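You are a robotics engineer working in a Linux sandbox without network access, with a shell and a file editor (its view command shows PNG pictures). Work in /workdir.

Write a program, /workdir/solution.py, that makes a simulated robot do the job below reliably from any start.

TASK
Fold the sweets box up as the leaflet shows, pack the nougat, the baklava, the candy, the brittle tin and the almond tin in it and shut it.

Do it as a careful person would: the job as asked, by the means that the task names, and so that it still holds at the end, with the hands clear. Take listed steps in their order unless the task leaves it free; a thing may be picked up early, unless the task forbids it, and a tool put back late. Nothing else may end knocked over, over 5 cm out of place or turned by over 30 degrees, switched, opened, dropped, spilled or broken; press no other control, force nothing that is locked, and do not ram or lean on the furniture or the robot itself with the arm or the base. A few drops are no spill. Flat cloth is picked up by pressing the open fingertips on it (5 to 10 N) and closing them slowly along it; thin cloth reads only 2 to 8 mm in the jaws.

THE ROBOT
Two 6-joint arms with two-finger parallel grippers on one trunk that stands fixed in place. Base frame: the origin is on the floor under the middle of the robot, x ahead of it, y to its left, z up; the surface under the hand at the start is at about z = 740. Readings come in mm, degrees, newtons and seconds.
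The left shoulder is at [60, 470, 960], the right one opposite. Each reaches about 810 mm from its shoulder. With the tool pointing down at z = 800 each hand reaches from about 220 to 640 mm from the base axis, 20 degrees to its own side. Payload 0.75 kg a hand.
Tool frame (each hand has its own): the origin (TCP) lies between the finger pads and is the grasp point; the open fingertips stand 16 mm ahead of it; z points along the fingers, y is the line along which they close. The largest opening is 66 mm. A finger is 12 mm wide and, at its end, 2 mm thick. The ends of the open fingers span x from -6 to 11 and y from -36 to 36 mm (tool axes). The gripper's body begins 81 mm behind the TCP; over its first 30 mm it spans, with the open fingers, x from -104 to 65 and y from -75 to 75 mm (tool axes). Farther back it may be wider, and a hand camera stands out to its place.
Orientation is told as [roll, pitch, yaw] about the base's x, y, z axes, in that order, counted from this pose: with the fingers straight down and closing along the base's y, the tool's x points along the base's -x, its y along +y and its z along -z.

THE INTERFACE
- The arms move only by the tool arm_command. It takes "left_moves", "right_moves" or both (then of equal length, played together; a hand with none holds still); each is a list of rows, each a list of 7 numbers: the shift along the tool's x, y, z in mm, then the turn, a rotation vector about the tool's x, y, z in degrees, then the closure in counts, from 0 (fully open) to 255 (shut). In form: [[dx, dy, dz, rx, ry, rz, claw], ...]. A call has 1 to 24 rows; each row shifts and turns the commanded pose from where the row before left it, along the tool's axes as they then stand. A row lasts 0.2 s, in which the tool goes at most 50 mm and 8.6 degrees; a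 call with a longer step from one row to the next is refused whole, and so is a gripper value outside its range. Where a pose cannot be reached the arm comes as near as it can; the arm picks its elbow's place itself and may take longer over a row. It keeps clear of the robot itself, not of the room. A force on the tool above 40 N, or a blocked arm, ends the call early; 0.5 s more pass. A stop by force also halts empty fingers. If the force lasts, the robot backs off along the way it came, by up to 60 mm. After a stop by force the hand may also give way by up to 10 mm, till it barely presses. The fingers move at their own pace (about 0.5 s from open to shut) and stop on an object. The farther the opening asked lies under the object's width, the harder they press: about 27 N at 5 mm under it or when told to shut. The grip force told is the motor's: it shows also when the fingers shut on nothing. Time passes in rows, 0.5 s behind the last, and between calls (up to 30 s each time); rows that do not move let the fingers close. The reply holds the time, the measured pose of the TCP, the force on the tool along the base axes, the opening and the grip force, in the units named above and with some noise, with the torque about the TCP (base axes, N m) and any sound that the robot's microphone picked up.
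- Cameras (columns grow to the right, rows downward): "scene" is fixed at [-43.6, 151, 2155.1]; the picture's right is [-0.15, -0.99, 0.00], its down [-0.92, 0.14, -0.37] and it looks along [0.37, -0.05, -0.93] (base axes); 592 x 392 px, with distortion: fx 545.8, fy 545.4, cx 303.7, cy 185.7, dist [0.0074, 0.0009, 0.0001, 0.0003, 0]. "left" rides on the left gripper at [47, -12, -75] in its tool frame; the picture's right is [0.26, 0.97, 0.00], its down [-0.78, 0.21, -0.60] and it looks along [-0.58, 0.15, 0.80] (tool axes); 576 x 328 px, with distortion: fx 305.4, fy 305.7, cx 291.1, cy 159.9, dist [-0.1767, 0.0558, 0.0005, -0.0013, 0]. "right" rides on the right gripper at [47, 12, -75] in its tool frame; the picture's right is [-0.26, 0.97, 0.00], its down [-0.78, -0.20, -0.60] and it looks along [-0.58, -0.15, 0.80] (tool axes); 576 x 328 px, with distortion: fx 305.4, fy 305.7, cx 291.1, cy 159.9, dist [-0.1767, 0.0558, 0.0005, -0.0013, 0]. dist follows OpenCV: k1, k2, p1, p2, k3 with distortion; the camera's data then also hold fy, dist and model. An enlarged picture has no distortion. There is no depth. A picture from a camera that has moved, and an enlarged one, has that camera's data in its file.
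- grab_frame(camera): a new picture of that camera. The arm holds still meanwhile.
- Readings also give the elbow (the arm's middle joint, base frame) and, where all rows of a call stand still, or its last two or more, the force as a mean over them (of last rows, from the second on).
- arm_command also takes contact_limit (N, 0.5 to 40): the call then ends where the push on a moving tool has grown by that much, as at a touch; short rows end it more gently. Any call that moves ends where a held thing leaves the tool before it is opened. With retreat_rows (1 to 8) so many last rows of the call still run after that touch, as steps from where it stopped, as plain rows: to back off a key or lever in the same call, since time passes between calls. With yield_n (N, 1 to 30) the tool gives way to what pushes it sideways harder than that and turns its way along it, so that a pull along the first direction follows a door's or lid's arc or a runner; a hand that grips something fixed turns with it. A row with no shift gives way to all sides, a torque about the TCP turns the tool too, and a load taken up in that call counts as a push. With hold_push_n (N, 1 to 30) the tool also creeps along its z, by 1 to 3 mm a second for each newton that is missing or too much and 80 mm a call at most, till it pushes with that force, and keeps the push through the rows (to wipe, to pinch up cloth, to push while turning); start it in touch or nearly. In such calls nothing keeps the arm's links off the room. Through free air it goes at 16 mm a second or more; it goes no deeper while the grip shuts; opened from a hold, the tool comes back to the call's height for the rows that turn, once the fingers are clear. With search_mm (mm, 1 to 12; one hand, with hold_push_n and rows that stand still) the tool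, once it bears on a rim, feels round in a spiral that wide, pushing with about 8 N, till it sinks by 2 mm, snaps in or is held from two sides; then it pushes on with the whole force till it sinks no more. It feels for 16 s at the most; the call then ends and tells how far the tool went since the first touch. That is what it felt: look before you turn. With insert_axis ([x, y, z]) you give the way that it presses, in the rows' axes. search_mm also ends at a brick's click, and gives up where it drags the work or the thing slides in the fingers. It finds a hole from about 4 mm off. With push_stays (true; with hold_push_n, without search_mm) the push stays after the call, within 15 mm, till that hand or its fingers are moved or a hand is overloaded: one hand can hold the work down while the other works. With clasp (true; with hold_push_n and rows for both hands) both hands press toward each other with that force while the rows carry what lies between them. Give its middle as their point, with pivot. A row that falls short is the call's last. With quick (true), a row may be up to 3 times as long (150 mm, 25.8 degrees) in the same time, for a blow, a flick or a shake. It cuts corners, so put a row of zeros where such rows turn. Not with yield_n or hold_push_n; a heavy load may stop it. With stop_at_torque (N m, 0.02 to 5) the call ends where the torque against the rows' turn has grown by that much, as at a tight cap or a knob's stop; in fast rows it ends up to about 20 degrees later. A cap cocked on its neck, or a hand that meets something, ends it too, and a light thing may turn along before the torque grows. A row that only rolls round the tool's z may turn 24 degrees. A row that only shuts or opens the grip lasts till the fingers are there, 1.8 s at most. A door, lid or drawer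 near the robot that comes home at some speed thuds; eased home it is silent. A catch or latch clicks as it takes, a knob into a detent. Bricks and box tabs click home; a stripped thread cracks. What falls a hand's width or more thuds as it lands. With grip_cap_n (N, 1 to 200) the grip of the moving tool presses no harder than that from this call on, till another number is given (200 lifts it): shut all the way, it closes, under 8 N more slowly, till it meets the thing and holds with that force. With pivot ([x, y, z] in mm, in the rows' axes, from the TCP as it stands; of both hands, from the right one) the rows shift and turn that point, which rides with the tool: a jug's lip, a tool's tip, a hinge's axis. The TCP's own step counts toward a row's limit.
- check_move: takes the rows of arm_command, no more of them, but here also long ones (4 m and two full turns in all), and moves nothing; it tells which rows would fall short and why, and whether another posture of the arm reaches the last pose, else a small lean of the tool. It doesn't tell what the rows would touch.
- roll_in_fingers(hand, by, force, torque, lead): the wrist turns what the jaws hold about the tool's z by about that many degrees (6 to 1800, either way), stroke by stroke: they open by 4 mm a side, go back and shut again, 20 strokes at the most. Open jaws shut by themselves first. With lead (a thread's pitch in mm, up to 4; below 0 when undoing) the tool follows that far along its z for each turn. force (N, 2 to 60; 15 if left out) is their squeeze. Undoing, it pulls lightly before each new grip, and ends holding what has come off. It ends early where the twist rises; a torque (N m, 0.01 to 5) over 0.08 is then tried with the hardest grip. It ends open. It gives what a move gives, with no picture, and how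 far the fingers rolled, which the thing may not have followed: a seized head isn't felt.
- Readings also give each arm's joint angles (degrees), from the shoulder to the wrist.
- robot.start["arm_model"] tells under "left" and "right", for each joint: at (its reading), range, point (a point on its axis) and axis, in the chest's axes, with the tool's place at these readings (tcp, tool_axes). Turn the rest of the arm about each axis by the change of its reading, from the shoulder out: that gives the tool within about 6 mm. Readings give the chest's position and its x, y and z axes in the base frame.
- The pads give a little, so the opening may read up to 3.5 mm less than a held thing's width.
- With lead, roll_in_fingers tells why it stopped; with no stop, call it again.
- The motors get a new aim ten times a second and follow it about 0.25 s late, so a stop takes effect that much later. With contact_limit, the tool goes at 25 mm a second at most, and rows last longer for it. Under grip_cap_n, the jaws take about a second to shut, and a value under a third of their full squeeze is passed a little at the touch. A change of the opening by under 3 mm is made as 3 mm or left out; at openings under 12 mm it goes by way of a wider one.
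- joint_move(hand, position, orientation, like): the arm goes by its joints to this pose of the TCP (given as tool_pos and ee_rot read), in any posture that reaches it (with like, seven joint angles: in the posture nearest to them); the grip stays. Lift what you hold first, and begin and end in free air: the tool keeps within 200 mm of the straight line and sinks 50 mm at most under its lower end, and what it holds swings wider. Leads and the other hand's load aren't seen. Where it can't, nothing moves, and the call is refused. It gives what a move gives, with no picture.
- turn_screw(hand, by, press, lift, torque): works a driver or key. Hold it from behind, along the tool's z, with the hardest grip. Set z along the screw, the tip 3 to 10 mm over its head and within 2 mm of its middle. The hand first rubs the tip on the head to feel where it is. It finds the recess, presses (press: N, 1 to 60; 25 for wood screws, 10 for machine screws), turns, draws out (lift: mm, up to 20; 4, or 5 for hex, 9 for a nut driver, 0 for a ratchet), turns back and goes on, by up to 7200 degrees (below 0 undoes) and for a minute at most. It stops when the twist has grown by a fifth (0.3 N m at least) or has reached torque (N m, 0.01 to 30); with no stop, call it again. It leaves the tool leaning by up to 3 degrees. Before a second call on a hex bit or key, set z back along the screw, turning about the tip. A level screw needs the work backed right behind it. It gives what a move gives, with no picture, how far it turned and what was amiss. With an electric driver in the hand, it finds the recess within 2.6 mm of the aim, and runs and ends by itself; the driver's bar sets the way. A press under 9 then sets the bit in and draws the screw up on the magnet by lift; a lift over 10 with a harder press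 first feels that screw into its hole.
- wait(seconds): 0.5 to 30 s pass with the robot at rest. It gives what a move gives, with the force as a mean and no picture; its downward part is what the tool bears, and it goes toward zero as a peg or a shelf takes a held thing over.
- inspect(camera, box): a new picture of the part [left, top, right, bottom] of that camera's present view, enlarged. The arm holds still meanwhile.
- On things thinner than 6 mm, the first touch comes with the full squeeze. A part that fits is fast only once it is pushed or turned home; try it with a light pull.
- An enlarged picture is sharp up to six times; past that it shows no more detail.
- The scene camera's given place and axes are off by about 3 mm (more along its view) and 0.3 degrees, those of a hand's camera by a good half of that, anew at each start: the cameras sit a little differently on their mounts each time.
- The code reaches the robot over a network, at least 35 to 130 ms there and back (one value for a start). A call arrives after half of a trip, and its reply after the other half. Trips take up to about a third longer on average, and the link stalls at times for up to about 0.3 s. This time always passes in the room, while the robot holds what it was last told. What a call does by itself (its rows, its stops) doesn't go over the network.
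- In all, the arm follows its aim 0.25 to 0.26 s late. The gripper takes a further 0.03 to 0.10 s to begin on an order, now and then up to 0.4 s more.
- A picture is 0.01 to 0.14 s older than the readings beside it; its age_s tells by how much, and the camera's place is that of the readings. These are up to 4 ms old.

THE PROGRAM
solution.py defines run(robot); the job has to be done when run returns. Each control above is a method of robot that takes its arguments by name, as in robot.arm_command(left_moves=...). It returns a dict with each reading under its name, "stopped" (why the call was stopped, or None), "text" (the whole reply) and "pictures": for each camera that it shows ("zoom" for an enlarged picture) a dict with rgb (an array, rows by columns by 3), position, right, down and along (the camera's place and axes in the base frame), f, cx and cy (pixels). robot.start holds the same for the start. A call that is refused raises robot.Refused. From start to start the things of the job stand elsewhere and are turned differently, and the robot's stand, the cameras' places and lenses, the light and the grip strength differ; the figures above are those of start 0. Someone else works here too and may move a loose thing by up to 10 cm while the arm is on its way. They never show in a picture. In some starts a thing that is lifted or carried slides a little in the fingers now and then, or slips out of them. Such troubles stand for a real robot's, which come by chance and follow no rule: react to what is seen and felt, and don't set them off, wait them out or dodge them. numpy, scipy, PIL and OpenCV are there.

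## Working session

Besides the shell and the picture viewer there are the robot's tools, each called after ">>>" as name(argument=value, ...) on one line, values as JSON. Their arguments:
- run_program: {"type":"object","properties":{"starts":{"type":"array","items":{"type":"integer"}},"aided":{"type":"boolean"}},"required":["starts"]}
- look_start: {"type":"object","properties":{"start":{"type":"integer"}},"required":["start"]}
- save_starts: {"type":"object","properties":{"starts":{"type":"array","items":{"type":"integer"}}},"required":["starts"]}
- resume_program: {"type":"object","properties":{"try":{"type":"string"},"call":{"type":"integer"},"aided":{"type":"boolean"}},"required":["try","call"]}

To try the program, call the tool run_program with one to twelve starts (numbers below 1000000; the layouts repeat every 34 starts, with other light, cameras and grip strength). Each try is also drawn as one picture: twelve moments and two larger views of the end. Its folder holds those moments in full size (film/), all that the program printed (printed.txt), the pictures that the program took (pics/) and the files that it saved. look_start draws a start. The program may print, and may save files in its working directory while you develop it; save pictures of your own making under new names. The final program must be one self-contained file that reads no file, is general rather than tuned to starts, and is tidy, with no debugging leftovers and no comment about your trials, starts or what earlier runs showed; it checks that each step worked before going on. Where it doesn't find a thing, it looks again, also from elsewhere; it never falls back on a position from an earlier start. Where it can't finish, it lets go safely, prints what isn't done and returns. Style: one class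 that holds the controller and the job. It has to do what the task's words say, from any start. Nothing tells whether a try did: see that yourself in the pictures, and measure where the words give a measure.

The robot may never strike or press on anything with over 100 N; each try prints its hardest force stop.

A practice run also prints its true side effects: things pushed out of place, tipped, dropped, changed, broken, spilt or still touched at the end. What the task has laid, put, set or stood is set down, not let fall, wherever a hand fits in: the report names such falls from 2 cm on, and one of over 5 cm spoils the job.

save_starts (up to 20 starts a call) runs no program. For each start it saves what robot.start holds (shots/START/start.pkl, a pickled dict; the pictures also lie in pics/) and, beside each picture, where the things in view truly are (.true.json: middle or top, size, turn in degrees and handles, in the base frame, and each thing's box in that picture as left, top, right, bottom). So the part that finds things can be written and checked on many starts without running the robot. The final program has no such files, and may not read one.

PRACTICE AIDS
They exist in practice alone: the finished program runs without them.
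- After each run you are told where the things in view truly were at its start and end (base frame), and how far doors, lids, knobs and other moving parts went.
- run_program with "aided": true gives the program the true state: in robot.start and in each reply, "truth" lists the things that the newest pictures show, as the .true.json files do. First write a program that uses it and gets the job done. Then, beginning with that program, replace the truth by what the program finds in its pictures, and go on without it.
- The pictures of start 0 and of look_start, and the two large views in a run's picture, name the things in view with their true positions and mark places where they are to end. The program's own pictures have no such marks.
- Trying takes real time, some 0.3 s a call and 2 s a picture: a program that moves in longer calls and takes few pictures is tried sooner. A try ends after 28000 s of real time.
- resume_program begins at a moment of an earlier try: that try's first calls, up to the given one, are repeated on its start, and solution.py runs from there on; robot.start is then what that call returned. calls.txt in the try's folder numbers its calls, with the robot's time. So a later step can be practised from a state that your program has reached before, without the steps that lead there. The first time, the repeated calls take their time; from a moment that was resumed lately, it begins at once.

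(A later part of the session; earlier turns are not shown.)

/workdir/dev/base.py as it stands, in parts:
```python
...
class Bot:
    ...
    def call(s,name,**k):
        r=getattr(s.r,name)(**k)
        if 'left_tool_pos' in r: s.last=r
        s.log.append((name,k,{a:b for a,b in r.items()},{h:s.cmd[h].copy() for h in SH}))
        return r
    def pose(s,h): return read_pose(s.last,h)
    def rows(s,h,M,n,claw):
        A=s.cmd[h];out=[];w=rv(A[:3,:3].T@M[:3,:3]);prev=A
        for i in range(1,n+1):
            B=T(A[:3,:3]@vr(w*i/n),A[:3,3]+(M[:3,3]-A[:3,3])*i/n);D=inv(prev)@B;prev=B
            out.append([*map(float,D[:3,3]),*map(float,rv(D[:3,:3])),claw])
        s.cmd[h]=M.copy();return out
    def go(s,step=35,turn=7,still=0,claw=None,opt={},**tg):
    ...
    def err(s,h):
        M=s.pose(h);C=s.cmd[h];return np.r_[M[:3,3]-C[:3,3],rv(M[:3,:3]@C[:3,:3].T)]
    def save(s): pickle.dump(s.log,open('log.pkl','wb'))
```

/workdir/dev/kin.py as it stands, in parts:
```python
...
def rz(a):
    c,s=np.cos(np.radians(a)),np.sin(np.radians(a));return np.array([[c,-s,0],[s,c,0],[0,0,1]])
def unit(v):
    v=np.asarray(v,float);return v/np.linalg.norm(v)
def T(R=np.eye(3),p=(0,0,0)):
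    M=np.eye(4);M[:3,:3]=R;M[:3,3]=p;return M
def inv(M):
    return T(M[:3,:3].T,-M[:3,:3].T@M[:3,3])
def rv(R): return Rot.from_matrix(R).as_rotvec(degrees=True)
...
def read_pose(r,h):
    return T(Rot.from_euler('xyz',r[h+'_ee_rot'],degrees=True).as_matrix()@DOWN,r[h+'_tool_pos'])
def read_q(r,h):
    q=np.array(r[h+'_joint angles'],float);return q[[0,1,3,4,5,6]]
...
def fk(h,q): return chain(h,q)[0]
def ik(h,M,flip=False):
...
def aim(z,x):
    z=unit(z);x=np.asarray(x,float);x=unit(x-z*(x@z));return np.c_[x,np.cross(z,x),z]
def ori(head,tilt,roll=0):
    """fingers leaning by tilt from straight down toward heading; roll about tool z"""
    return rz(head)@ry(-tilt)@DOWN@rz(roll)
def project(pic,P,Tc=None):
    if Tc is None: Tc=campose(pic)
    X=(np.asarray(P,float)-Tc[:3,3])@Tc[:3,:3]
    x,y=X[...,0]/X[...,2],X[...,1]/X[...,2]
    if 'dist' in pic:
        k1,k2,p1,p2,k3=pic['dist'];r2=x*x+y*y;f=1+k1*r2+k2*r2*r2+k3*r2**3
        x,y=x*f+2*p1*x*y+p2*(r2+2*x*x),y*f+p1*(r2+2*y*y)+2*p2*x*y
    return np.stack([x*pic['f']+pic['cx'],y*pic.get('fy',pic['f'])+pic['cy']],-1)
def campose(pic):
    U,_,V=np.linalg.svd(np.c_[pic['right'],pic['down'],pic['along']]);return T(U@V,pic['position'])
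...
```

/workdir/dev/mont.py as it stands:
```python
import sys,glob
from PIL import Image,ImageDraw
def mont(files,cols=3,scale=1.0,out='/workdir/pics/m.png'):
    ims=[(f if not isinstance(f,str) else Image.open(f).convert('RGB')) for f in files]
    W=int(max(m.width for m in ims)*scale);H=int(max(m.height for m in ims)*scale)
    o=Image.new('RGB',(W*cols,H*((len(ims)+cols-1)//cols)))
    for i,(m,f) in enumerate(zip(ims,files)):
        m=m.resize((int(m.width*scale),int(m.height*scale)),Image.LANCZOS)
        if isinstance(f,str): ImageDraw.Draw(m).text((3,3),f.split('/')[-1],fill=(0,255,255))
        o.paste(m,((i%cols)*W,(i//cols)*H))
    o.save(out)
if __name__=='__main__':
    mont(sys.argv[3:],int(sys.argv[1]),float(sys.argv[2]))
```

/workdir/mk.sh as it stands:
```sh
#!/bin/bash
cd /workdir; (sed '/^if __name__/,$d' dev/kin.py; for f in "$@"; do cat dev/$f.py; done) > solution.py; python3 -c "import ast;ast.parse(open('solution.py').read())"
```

View /workdir/pics/m.png

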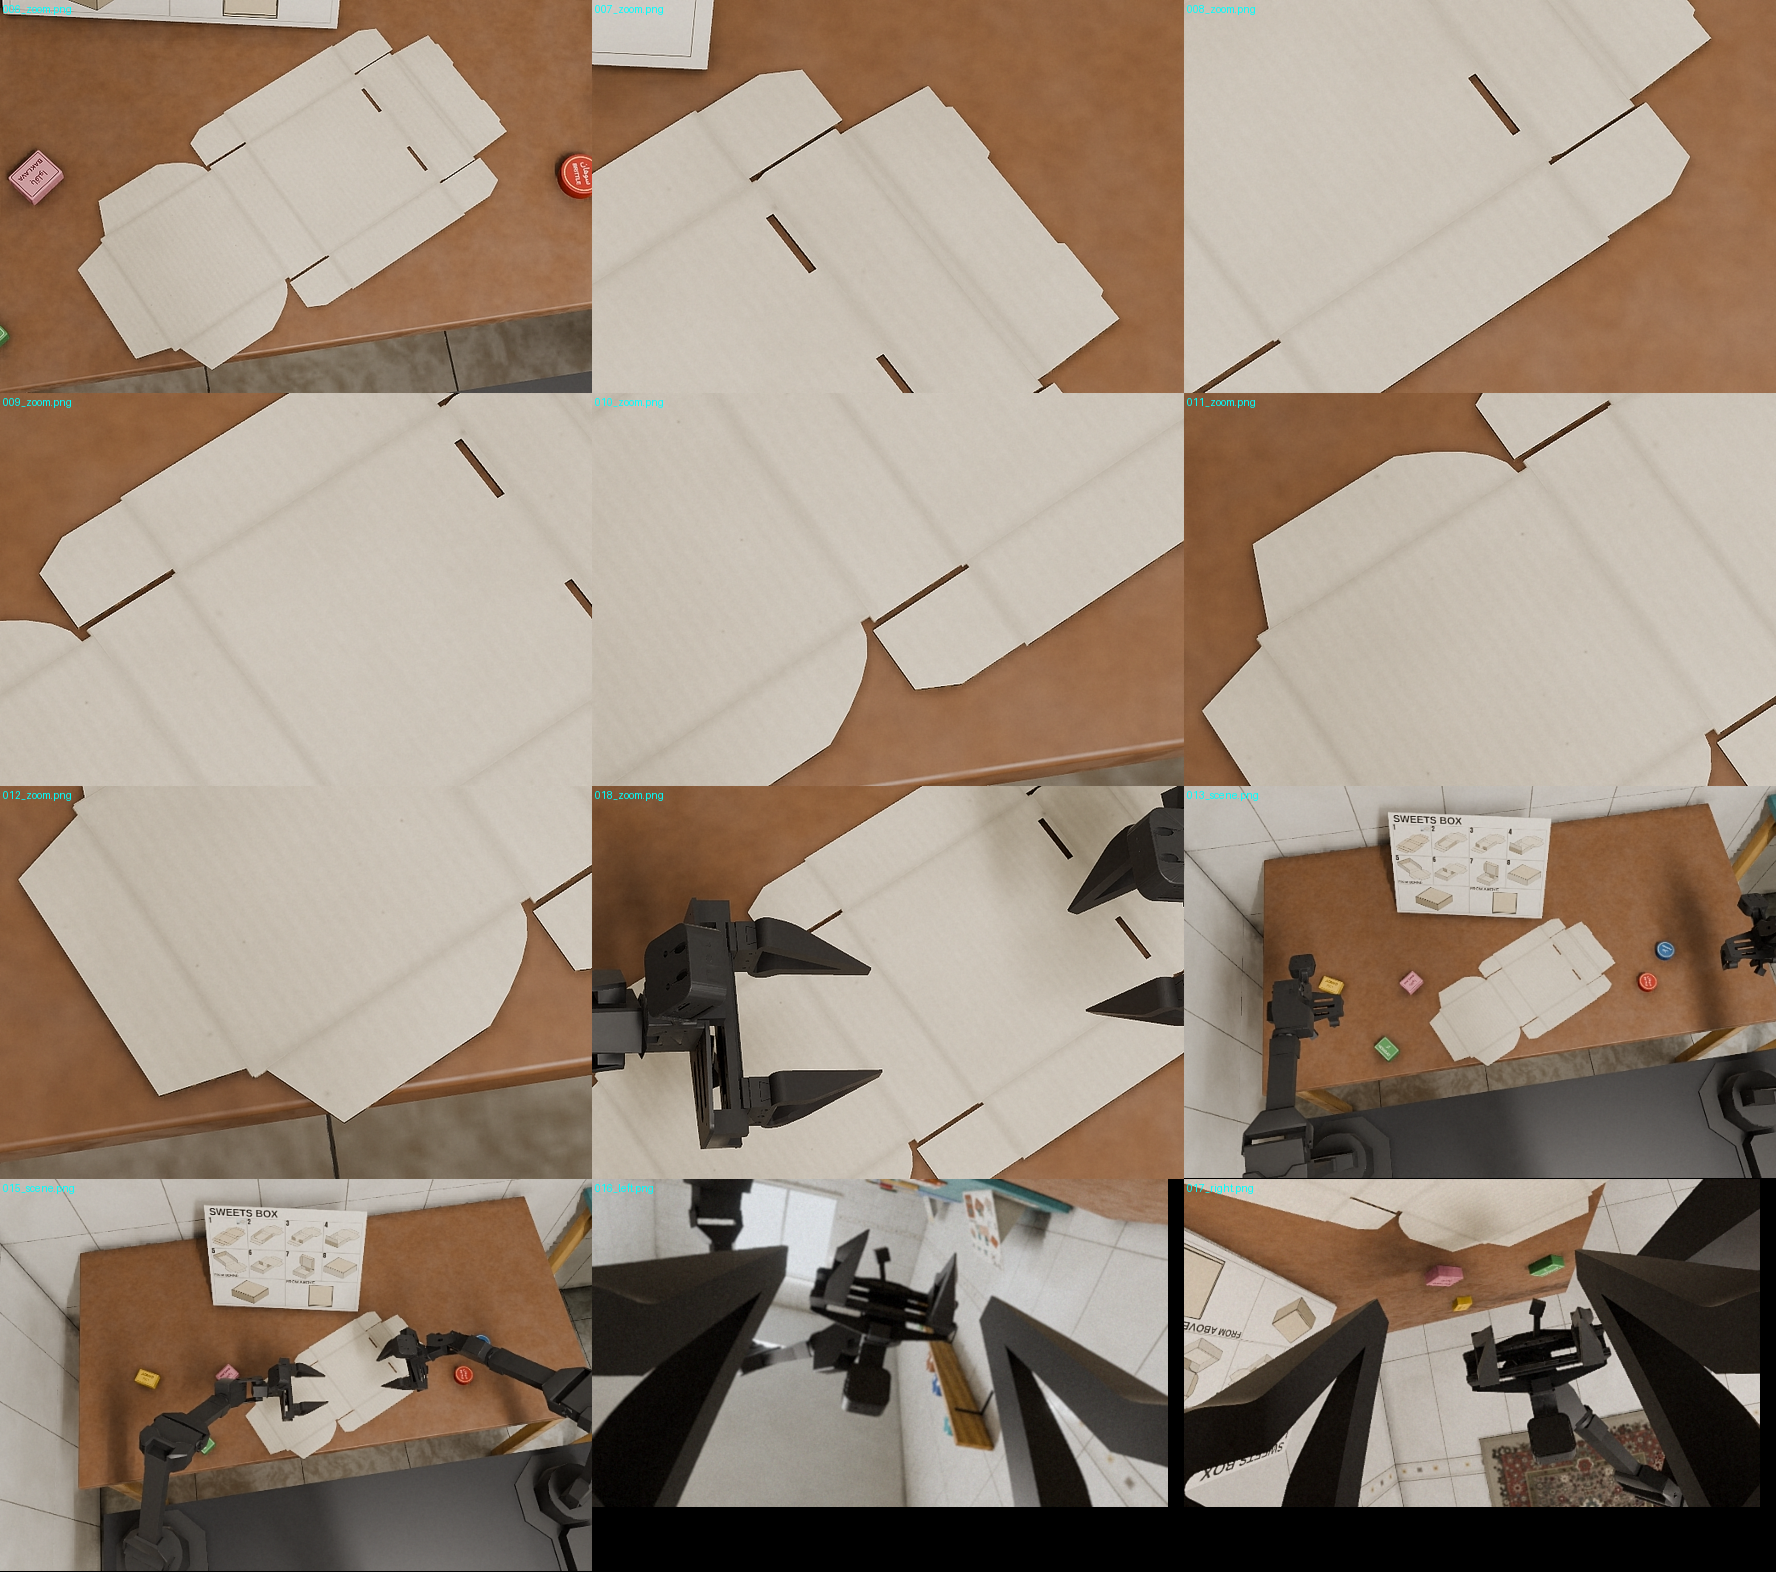

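```bash
cd /workdir; cat > dev/rect.py <<'E'
import sys;sys.path.insert(0,'/workdir/dev')
from kin import *
import pickle
L=pickle.load(open('runs/005_start0/log.pkl','rb'))
pics=[l[2]['pictures']['zoom'] for l in L if l[0]=='inspect'][:7]
B=T(rz(25.4),[482,-75,742.5]);S=3
xs=np.arange(-150,150,1/S);ys=np.arange(-210,350,1/S)
Y,X=np.meshgrid(ys,xs);P=np.stack([X,Y,0*X],-1)@B[:3,:3].T+B[:3,3]
out=np.zeros(X.shape+(3,),np.uint8)
for p in pics:
    uv=project(p,P).astype(np.float32);ok=(uv[...,0]>1)&(uv[...,0]<590)&(uv[...,1]>1)&(uv[...,1]<391)
    out[ok]=cv2.remap(p['rgb'],uv[...,0],uv[...,1],cv2.INTER_CUBIC)[ok]
m=(out[...,2]>120).astype(np.uint8)
cs,_=cv2.findContours(m,cv2.RETR_CCOMP,cv2.CHAIN_APPROX_NONE)
for c in cs:
    if len(c)>100:
        a=cv2.approxPolyDP(c,1.6,True)[:,0];print([(round(float(xs[v]),1),round(float(ys[u]),1)) for u,v in a])
cv2.imwrite('pics/m.png',out[...,::-1])
E
python3 dev/rect.py
cat > dev/e1.py <<'E'
def run(robot):
    b=Bot(robot)
    b.go(right=T(ori(0,0),[350,-480,1000]),still=2)
    sc=robot.start['pictures']['scene']
    for roll,claw in ((0,0),(0,255),(90,255),(-90,255),(-170,255),(-170,0)):
        z=np.array(sc['right']);R=aim(z,sc['along'])@rz(roll)
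        b.go(left=T(R,[250,-60,1150]),claw=claw,still=4)
        u=project(sc,b.pose('left')[:3,3]-z*80)
        print(b.err('left'),b.last['left_gripper_width'],read_q(b.last,'left'))
        b.call('inspect',camera='scene',box=[int(u[0]-90),int(u[1]-60),int(u[0]+90),int(u[1]+60)])
        u=project(sc,b.pose('left')[:3,3]-z*30)
        b.call('inspect',camera='scene',box=[int(u[0]-48),int(u[1]-32),int(u[0]+48),int(u[1]+32)])
    b.call('grab_frame',camera='left')
    b.go(left=b.cmd['left'],claw=255,still=4)
    b.call('grab_frame',camera='left')
    b.save()
E
./mk.sh base e1
```

```text
[(149.3, -115.0), (149.7, -94.0), (140.3, -106.7)]
[(-87.7, -196.0), (-73.3, -196.0), (-71.3, -199.0), (-40.3, -198.7), (-37.3, -195.7), (19.0, -195.7), (21.3, -199.0), (52.3, -198.7), (54.7, -195.7), (68.7, -195.7), (71.3, -142.0), (72.0, -141.3), (75.7, -141.3), (76.0, -96.7), (74.3, -91.3), (75.3, -87.7), (78.0, -88.0), (78.0, -147.3), (112.3, -147.3), (122.3, -127.7), (122.0, -90.3), (122.3, -88.0), (124.0, -87.7), (124.7, 1.0), (124.3, 75.0), (122.3, 76.0), (122.7, 111.7), (113.0, 131.7), (78.3, 132.0), (78.3, 76.3), (77.7, 75.3), (75.7, 75.3), (74.3, 78.3), (74.7, 128.3), (70.7, 129.7), (71.0, 134.7), (78.0, 136.0), (87.0, 141.7), (94.7, 150.0), (104.0, 164.0), (112.3, 181.0), (112.3, 262.3), (110.3, 264.0), (71.0, 279.7), (71.3, 285.0), (70.3, 286.7), (66.0, 286.7), (65.3, 287.3), (54.3, 327.3), (53.0, 328.0), (-71.7, 328.3), (-83.0, 288.0), (-83.7, 287.3), (-88.3, 287.3), (-89.3, 286.3), (-89.3, 280.0), (-130.0, 263.7), (-130.3, 180.7), (-122.3, 164.7), (-112.3, 149.7), (-106.3, 143.0), (-97.3, 136.7), (-90.3, 135.3), (-89.7, 134.7), (-89.7, 129.7), (-93.3, 129.3), (-92.7, 127.0), (-93.0, 78.7), (-94.3, 78.3), (-94.3, 75.7), (-96.0, 75.3), (-96.7, 76.0), (-96.3, 132.0), (-131.0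, 132.3), (-141.3, 111.3), (-141.0, 76.7), (-141.7, 75.7), (-143.3, 75.7), (-143.7, -86.7), (-143.3, -87.7), (-141.3, -88.3), (-141.7, -127.3), (-131.7, -147.3), (-97.0, -147.3), (-97.0, -88.0), (-95.0, -87.7), (-94.3, -88.3), (-94.3, -90.3), (-93.3, -90.7), (-95.0, -96.7), (-95.0, -141.3), (-91.3, -141.3), (-90.7, -142.0), (-90.3, -158.3)]
[(18.0, -86.3), (18.0, -82.3), (18.7, -81.7), (54.7, -81.7), (55.3, -82.3), (55.3, -86.0), (54.7, -86.7)]
[(-74.3, -86.0), (-74.3, -82.3), (-73.7, -81.7), (-37.0, -82.0), (-37.0, -86.0), (-37.7, -86.7), (-73.7, -86.7)]
[(-144.3, 204.3), (-131.3, 231.0), (-131.3, 233.0)]
```

View /workdir/pics/m.png

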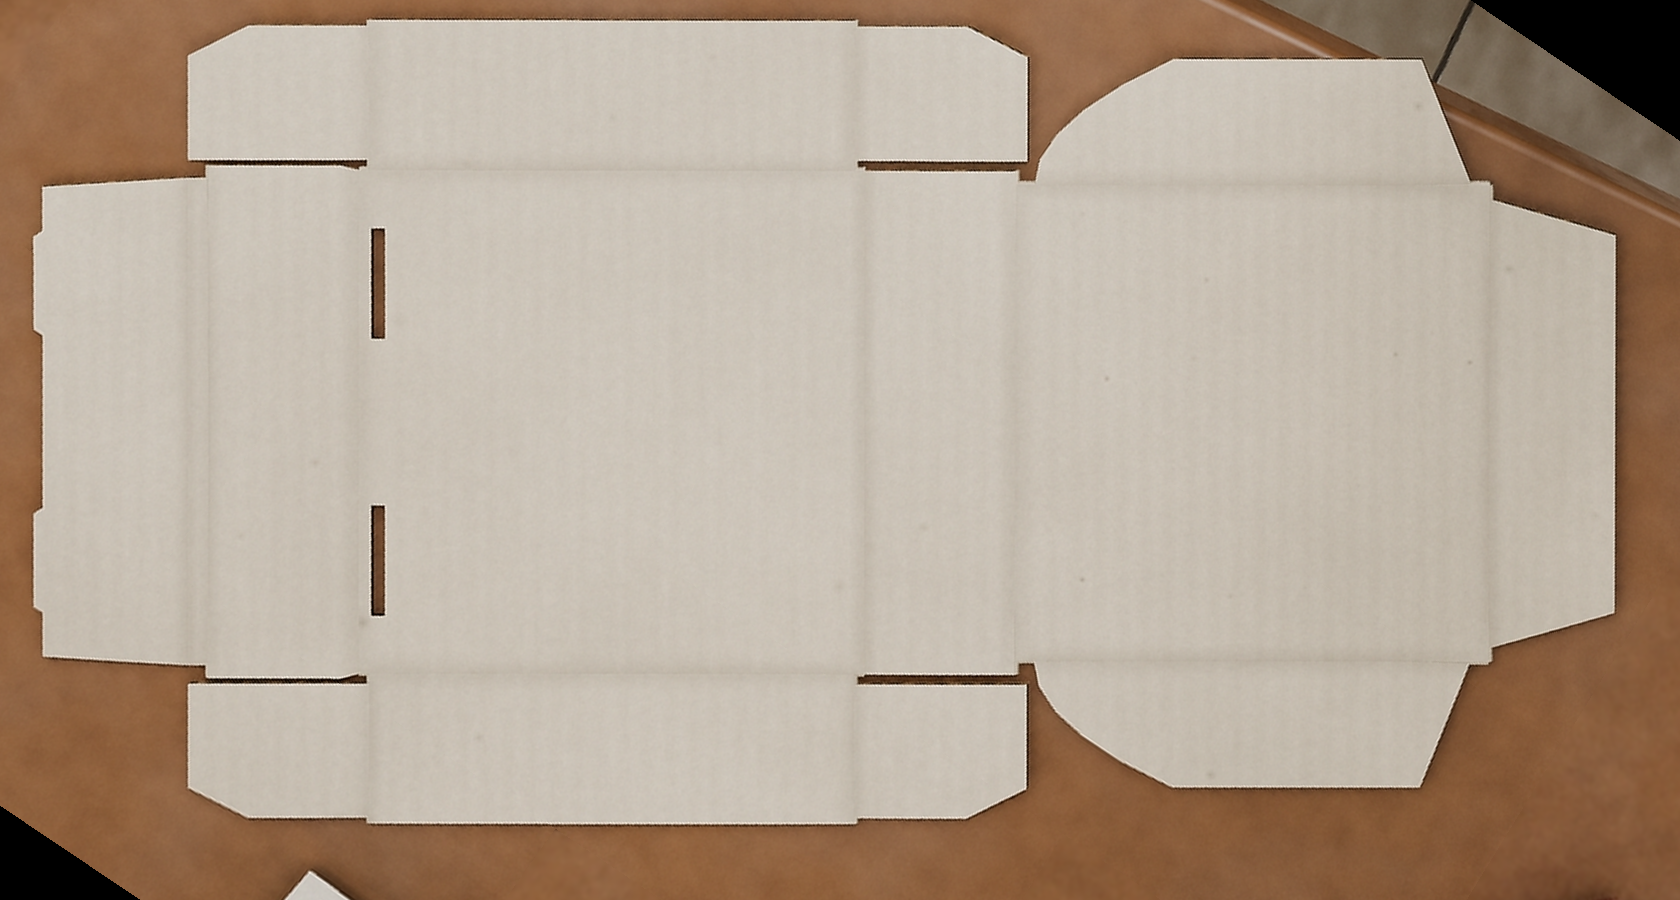

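>>> run_program(starts=[0])

```text
start 0: the program ran to its end; ended at 28 s after 23 calls; force stops 0; side effects: none; picture: runs/006_start0/film.png
truly, at the start (base frame, mm): sweets box middle [482.0, -75.0, 741.0], turned 25.0 degrees; nougat middle [338.0, 371.0, 750.0], turned -142.0 degrees; sweets box inside top [481.0, -74.0, 743.0], turned 25.0 degrees; baklava middle [515.0, 290.0, 750.0], turned 128.0 degrees; candy middle [539.0, 509.0, 750.0], turned 62.0 degrees; brittle tin middle [419.0, -350.0, 750.0], turned 176.0 degrees; almond tin middle [504.0, -422.0, 750.0], turned 51.0 degrees; sweets box lid middle [391.0, 118.0, 741.0], turned to 0.0 degrees (shut 90.0, open 0.0); sweets box left lid wing middle [300.0, 78.0, 741.0], turned to 0.0 degrees (shut 90.0, open 0.0); sweets box lid flap middle [348.0, 207.0, 741.0], turned to 0.0 degrees (shut 90.0, open 0.0); sweets box right lid wing middle [479.0, 163.0, 741.0], turned to 0.0 degrees (shut 90.0, open 0.0); sweets box back wall middle [435.0, 24.0, 741.0], turned to -0.0 degrees (shut 90.0, open 0.0); sweets box left back ear middle [337.0, -24.0, 741.0], turned to 0.0 degrees (shut 90.0, open 0.0); sweets box left side middle [383.0, -122.0, 741.0], turned to 0.0 degrees (shut 90.0, open 0.0); sweets box right back ear middle [534.0, 70.0, 741.0], turned to 0.0 degrees (shut 90.0, open 0.0); sweets box left front ear middle [431.0, -221.0, 741.0], turned to -0.0 degrees (shut 90.0, open 0.0)
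truly, at the end (base frame, mm): sweets box middle [482.0, -75.0, 741.0], turned 25.0 degrees; nougat middle [338.0, 371.0, 750.0], turned -142.0 degrees; sweets box inside top [481.0, -74.0, 743.0], turned 25.0 degrees; baklava middle [515.0, 290.0, 750.0], turned 128.0 degrees; candy middle [539.0, 509.0, 750.0], turned 62.0 degrees; brittle tin middle [419.0, -350.0, 750.0], turned 176.0 degrees; almond tin middle [504.0, -422.0, 750.0], turned 51.0 degrees; sweets box left front ear middle [431.0, -221.0, 741.0], turned to -0.0 degrees (shut 90.0, open 0.0); sweets box inner wall middle [553.0, -225.0, 741.0], turned to -0.0 degrees (shut 90.0, open 0.0); sweets box left back ear middle [337.0, -24.0, 741.0], turned to 0.0 degrees (shut 90.0, open 0.0); sweets box wall top middle [541.0, -200.0, 741.0], turned to -0.0 degrees (shut 90.0, open 0.0); sweets box left lid wing middle [300.0, 78.0, 741.0], turned to 0.0 degrees (shut 90.0, open 0.0); sweets box left side middle [383.0, -122.0, 741.0], turned to 0.0 degrees (shut 90.0, open 0.0); sweets box front wall middle [529.0, -174.0, 741.0], turned to -0.0 degrees (shut 90.0, open 0.0)
truly, parts that move: sweets box lid turns from 90 (shut) to 0 (open) degrees: 0 at the start, 0 to 0 on the way, 0 at the end; sweets box left lid wing turns from 90 (shut) to 0 (open) degrees: 0 at the start, 0 to 0 on the way, 0 at the end; sweets box lid flap turns from 90 (shut) to 0 (open) degrees: 0 at the start, 0 to 0 on the way, 0 at the end; sweets box right lid wing turns from 90 (shut) to 0 (open) degrees: 0 at the start, 0 to 0 on the way, 0 at the end; sweets box back wall turns from 90 (shut) to 0 (open) degrees: -0 at the start, -0 to -0 on the way, -0 at the end; sweets box left back ear turns from 90 (shut) to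 0 (open) degrees: 0 at the start, 0 to 0 on the way, 0 at the end; sweets box left side turns from 90 (shut) to 0 (open) degrees: 0 at the start, 0 to 0 on the way, 0 at the end; sweets box right back ear turns from 90 (shut) to 0 (open) degrees: 0 at the start, 0 to 0 on the way, 0 at the end
[-2.4   1.4  -3.7   0.5  -0.16 -0.2 ] 66.1 [  56.7   10.3   98.5  109.    44.9 -138.3]
[-1.5   1.1  -3.7   0.32 -0.13 -0.04] 0.0 [  56.6   10.5   98.3  109.2   45.1 -138.5]
[-1.1   0.5  -4.9   8.79 51.99  0.36] 0.0 [  56.6   10.5   98.1  108.2   44.7 -174.8]
[-1.1   0.1  -2.5   8.57 50.91  0.29] 0.0 [ 56.6  10.5  97.6 107.7  44.8   4.7]
[-1.2  -0.1  -1.6   8.58 50.98  0.06] 0.0 [ 56.6  10.5  97.5 107.8  44.9  84.9]
[-0.4   0.   -0.7   8.24 51.15  0.17] 66.1 [ 56.6  10.5  97.5 108.3  44.8  84.6]
```

```bash
cd /workdir; python3 dev/mont.py 4 0.8 runs/006_start0/pics/*zoom.png $(ls runs/006_start0/pics/*left.png | sort | tail -2)
```

```text
(no output)
```

View /workdir/pics/m.png

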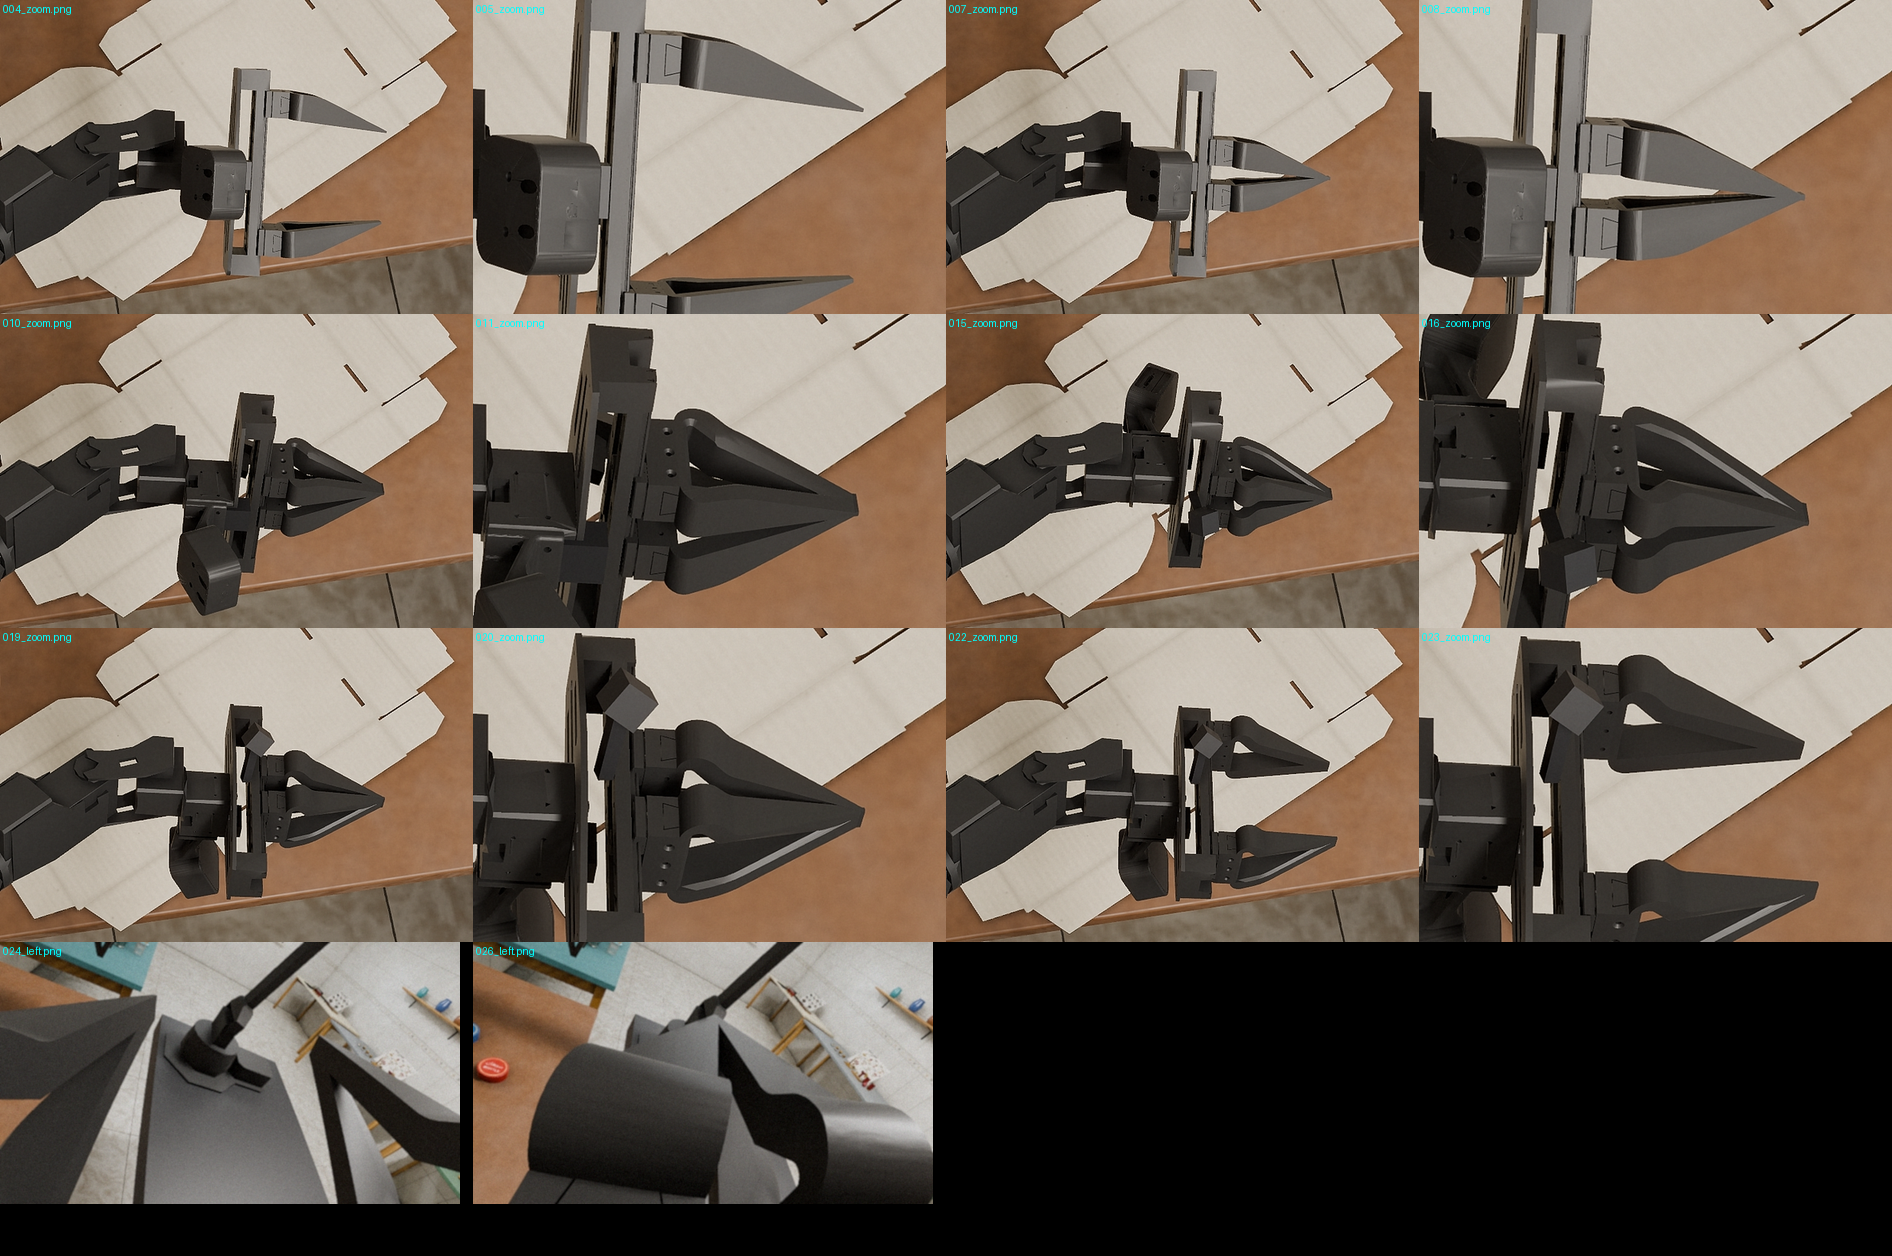

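```bash
cd /workdir; cat > dev/e1.py <<'E'
def run(robot):
    b=Bot(robot)
    b.go(right=T(ori(0,0),[350,-480,1000]),still=2)
    sc=robot.start['pictures']['scene']
    p=np.array([250,-60,1150.]);al=unit(p-sc['position']);z=np.array(sc['right']);z=unit(z-al*(z@al))
    for roll,claw in ((0,0),(0,255),(-90,255),(-180,255),(-180,0),(-270,255)):
        R=aim(z,al)@rz(roll)
        b.go(left=T(R,p+z*50),claw=claw,still=4)
        u=project(sc,b.pose('left')[:3,3]-z*70)
        print(b.err('left'),b.last['left_gripper_width'],read_q(b.last,'left'))
        b.call('inspect',camera='scene',box=[int(u[0]-75),int(u[1]-62),int(u[0]+75),int(u[1]+62)])
    b.save()
E
./mk.sh base e1
```

```text
(no output)
```

>>> run_program(starts=[0])

```text
start 0: the program ran to its end; ended at 25 s after 14 calls; force stops 0; side effects: none; picture: runs/007_start0/film.png
truly, at the start (base frame, mm): sweets box middle [482.0, -75.0, 741.0], turned 25.0 degrees; nougat middle [338.0, 371.0, 750.0], turned -142.0 degrees; sweets box inside top [481.0, -74.0, 743.0], turned 25.0 degrees; baklava middle [515.0, 290.0, 750.0], turned 128.0 degrees; candy middle [539.0, 509.0, 750.0], turned 62.0 degrees; brittle tin middle [419.0, -350.0, 750.0], turned 176.0 degrees; almond tin middle [504.0, -422.0, 750.0], turned 51.0 degrees; sweets box lid middle [391.0, 118.0, 741.0], turned to 0.0 degrees (shut 90.0, open 0.0); sweets box left lid wing middle [300.0, 78.0, 741.0], turned to 0.0 degrees (shut 90.0, open 0.0); sweets box lid flap middle [348.0, 207.0, 741.0], turned to 0.0 degrees (shut 90.0, open 0.0); sweets box right lid wing middle [479.0, 163.0, 741.0], turned to 0.0 degrees (shut 90.0, open 0.0); sweets box back wall middle [435.0, 24.0, 741.0], turned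 to -0.0 degrees (shut 90.0, open 0.0); sweets box left back ear middle [337.0, -24.0, 741.0], turned to 0.0 degrees (shut 90.0, open 0.0); sweets box left side middle [383.0, -122.0, 741.0], turned to 0.0 degrees (shut 90.0, open 0.0); sweets box right back ear middle [534.0, 70.0, 741.0], turned to 0.0 degrees (shut 90.0, open 0.0); sweets box left front ear middle [431.0, -221.0, 741.0], turned to -0.0 degrees (shut 90.0, open 0.0)
truly, at the end (base frame, mm): sweets box middle [482.0, -75.0, 741.0], turned 25.0 degrees; nougat middle [338.0, 371.0, 750.0], turned -142.0 degrees; sweets box inside top [481.0, -74.0, 743.0], turned 25.0 degrees; baklava middle [515.0, 290.0, 750.0], turned 128.0 degrees; candy middle [539.0, 509.0, 750.0], turned 62.0 degrees; brittle tin middle [419.0, -350.0, 750.0], turned 176.0 degrees; almond tin middle [504.0, -422.0, 750.0], turned 51.0 degrees; sweets box left front ear middle [431.0, -221.0, 741.0], turned to -0.0 degrees (shut 90.0, open 0.0); sweets box inner wall middle [553.0, -225.0, 741.0], turned to -0.0 degrees (shut 90.0, open 0.0); sweets box wall top middle [541.0, -200.0, 741.0], turned to -0.0 degrees (shut 90.0, open 0.0); sweets box left back ear middle [337.0, -24.0, 741.0], turned to 0.0 degrees (shut 90.0, open 0.0); sweets box front wall middle [529.0, -174.0, 741.0], turned to -0.0 degrees (shut 90.0, open 0.0); sweets box left side middle [383.0, -122.0, 741.0], turned to 0.0 degrees (shut 90.0, open 0.0)
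truly, parts that move: sweets box lid turns from 90 (shut) to 0 (open) degrees: 0 at the start, 0 to 0 on the way, 0 at the end; sweets box left lid wing turns from 90 (shut) to 0 (open) degrees: 0 at the start, 0 to 0 on the way, 0 at the end; sweets box lid flap turns from 90 (shut) to 0 (open) degrees: 0 at the start, 0 to 0 on the way, 0 at the end; sweets box right lid wing turns from 90 (shut) to 0 (open) degrees: 0 at the start, 0 to 0 on the way, 0 at the end; sweets box back wall turns from 90 (shut) to 0 (open) degrees: -0 at the start, -0 to -0 on the way, -0 at the end; sweets box left back ear turns from 90 (shut) to 0 (open) degrees: 0 at the start, 0 to 0 on the way, 0 at the end; sweets box left side turns from 90 (shut) to 0 (open) degrees: 0 at the start, 0 to 0 on the way, 0 at the end; sweets box right back ear turns from 90 (shut) to 0 (open) degrees: 0 at the start, 0 to 0 on the way, 0 at the end
[-1.87 -0.09 -3.37  0.5  -0.    0.06] 66.1 [  60.6   19.7   89.   120.    48.1 -142. ]
[-1.57 -0.09 -3.27  0.3  -0.35 -0.33] 0.0 [  60.5   19.9   88.7  119.7   48.5 -142. ]
[-1.37 -0.39 -3.47  0.5  -0.54 -0.11] 0.0 [ 60.4  19.9  88.7 119.6  48.3 -52.1]
[-1.17 -0.49 -3.67  0.58 -0.54 -0.07] 0.0 [ 60.4  19.9  88.6 119.4  48.2  38.1]
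[-1.17 -0.49 -3.47  0.63 -0.46 -0.17] 66.1 [ 60.4  19.9  88.5 119.4  48.2  38.2]
[ 0.43 -0.89 -2.47  0.27 -0.81  0.22] 0.0 [ 60.4  20.   88.5 119.9  48.1 127.4]
```

```bash
cd /workdir; cat > dev/rect2.py <<'E'
import sys;sys.path.insert(0,'/workdir/dev')
from kin import *
import pickle
from mont import *
L=pickle.load(open('runs/007_start0/log.pkl','rb'))
ims=[]
for i,l in enumerate(L):
    if l[0]!='inspect': continue
    p=l[2]['pictures']['zoom'];M=read_pose(L[i-1][2],'left')
    ax=0 if abs(M[:3,0]@p['along'])<.7 else 1
    S=2.8;a=np.arange(-115,115,1/S);z=np.arange(-190,30,1/S);Z,A=np.meshgrid(z,a)
    P=A[...,None]*M[:3,ax]+Z[...,None]*M[:3,2]+M[:3,3]
    uv=project(p,P).astype(np.float32);o=cv2.remap(p['rgb'],uv[...,0],uv[...,1],cv2.INTER_CUBIC)
    o=(255*(o/255.)**.6).astype(np.uint8)
    for v in range(-100,101,20): cv2.line(o,(0,int((v+115)*S)),(900,int((v+115)*S)),(0,160,255),1);cv2.putText(o,'xy'[ax]+str(v),(0,int((v+115)*S)),0,.4,(255,0,0))
    for v in range(-180,21,20): cv2.line(o,(int((v+190)*S),0),(int((v+190)*S),900),(0,160,255),1);cv2.putText(o,str(v),(int((v+190)*S),12),0,.4,(255,0,0))
    ims.append(Image.fromarray(o))
mont(ims,3,1)
E
python3 dev/rect2.py
```

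```text
(no output)
```

View /workdir/pics/m.png

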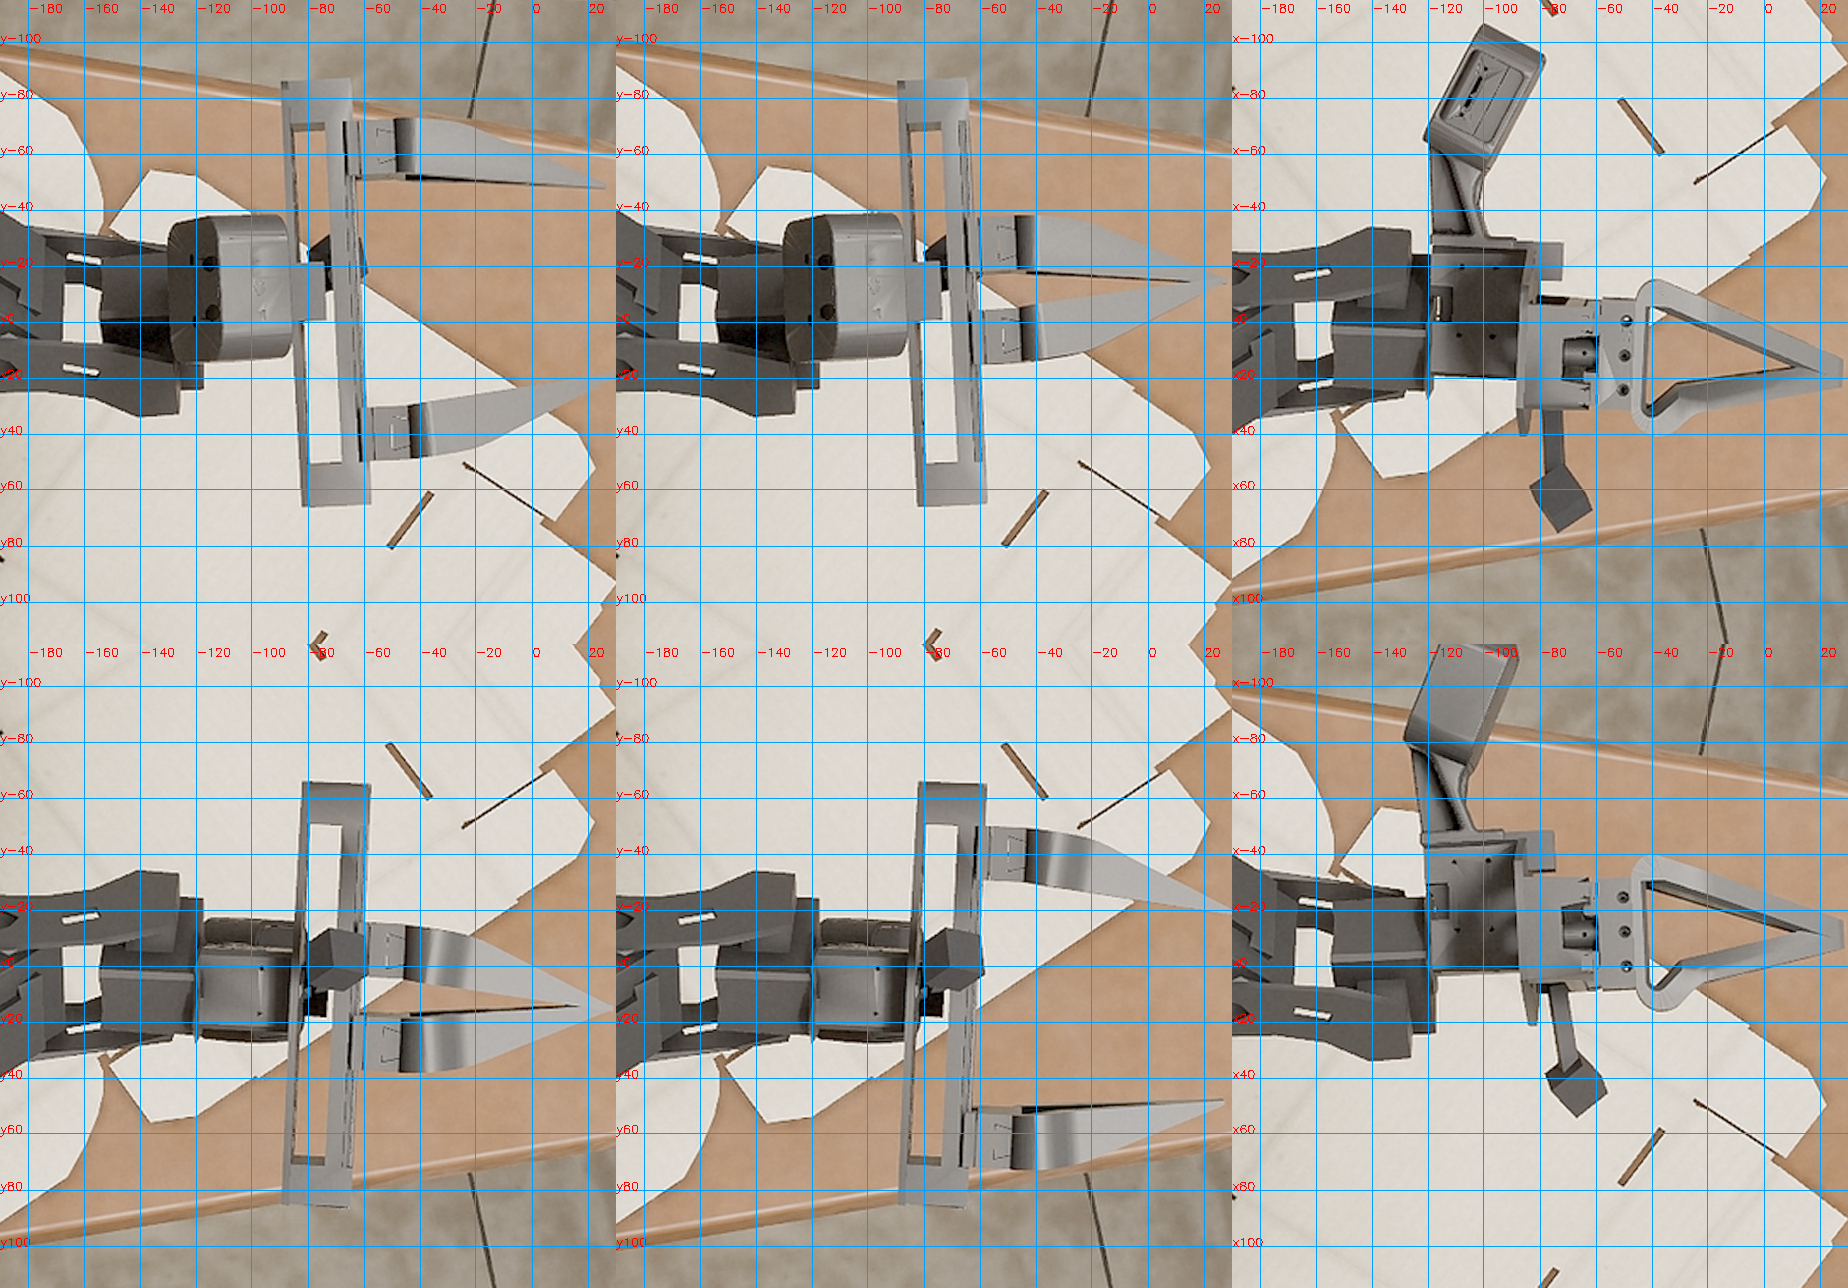

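```bash
cd /workdir; cat > dev/e1.py <<'E'
def run(robot):
    t0=time.time()
    b=Bot(robot)
    tr={t['name']:t for t in robot.start['truth']};c=np.array(tr['sweets box']['centre']);a=tr['sweets box']['yaw']
    rng=np.random.default_rng(0)
    for h,o in (('left','right'),('right','left')):
        sg=1 if h=='left' else -1
        b.go(**{o:T(ori(0,0),[350,-480*sg,1000])})
        cam=inv(b.pose(h))@campose(robot.start['pictures'][h])
        qs=[]
        while len(qs)<20:
            p=c+rz(a)@[rng.uniform(-100,100),rng.uniform(-150,280),0]
            R=ori(-60*sg+rng.uniform(-70,70),rng.uniform(-20,35),rng.uniform(-180,180))
            look=R@cam[:3,2]
            if look[2]>-.7: continue
            pc=p-look*rng.uniform(200,330);M=T(R,pc-R@cam[:3,3]);q=ik(h,M)
            if q is None or M[2,3]<800 or M[0,3]<270 or M[0,3]>540 or abs(q[3])>110 or q[4]>120 or abs(q[5])>165 or q[2]<25 or q[1]>65 or q[4]<15: continue
            qs.append(q)
        for q in qs:
            q0=ik(h,b.cmd[h]);n=int(max(abs(q-q0))/4)+1;rows=[]
            for i in range(1,n+1):
                M=fk(h,q0+(q-q0)*i/n);M[2,3]+=max(0,860-M[2,3])*min(1,(n-i)/4,i/4)
                D=inv(b.cmd[h])@M;k=int(max(np.linalg.norm(D[:3,3])/45,np.linalg.norm(rv(D[:3,:3]))/8.4))+1
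                rows+=b.rows(h,M,k,0)
            rows+=[[0]*7]*2
            for i in range(0,len(rows),24):
                r=b.call('arm_command',**{h+'_moves':rows[i:i+24]})
                if r['stopped']: print(r['stopped'])
            print(h,q,b.err(h),r[h+'_contact_force'],round(time.time()-t0))
            b.call('grab_frame',camera=h)
    b.save()
E
./mk.sh base e1
```

```text
(no output)
```

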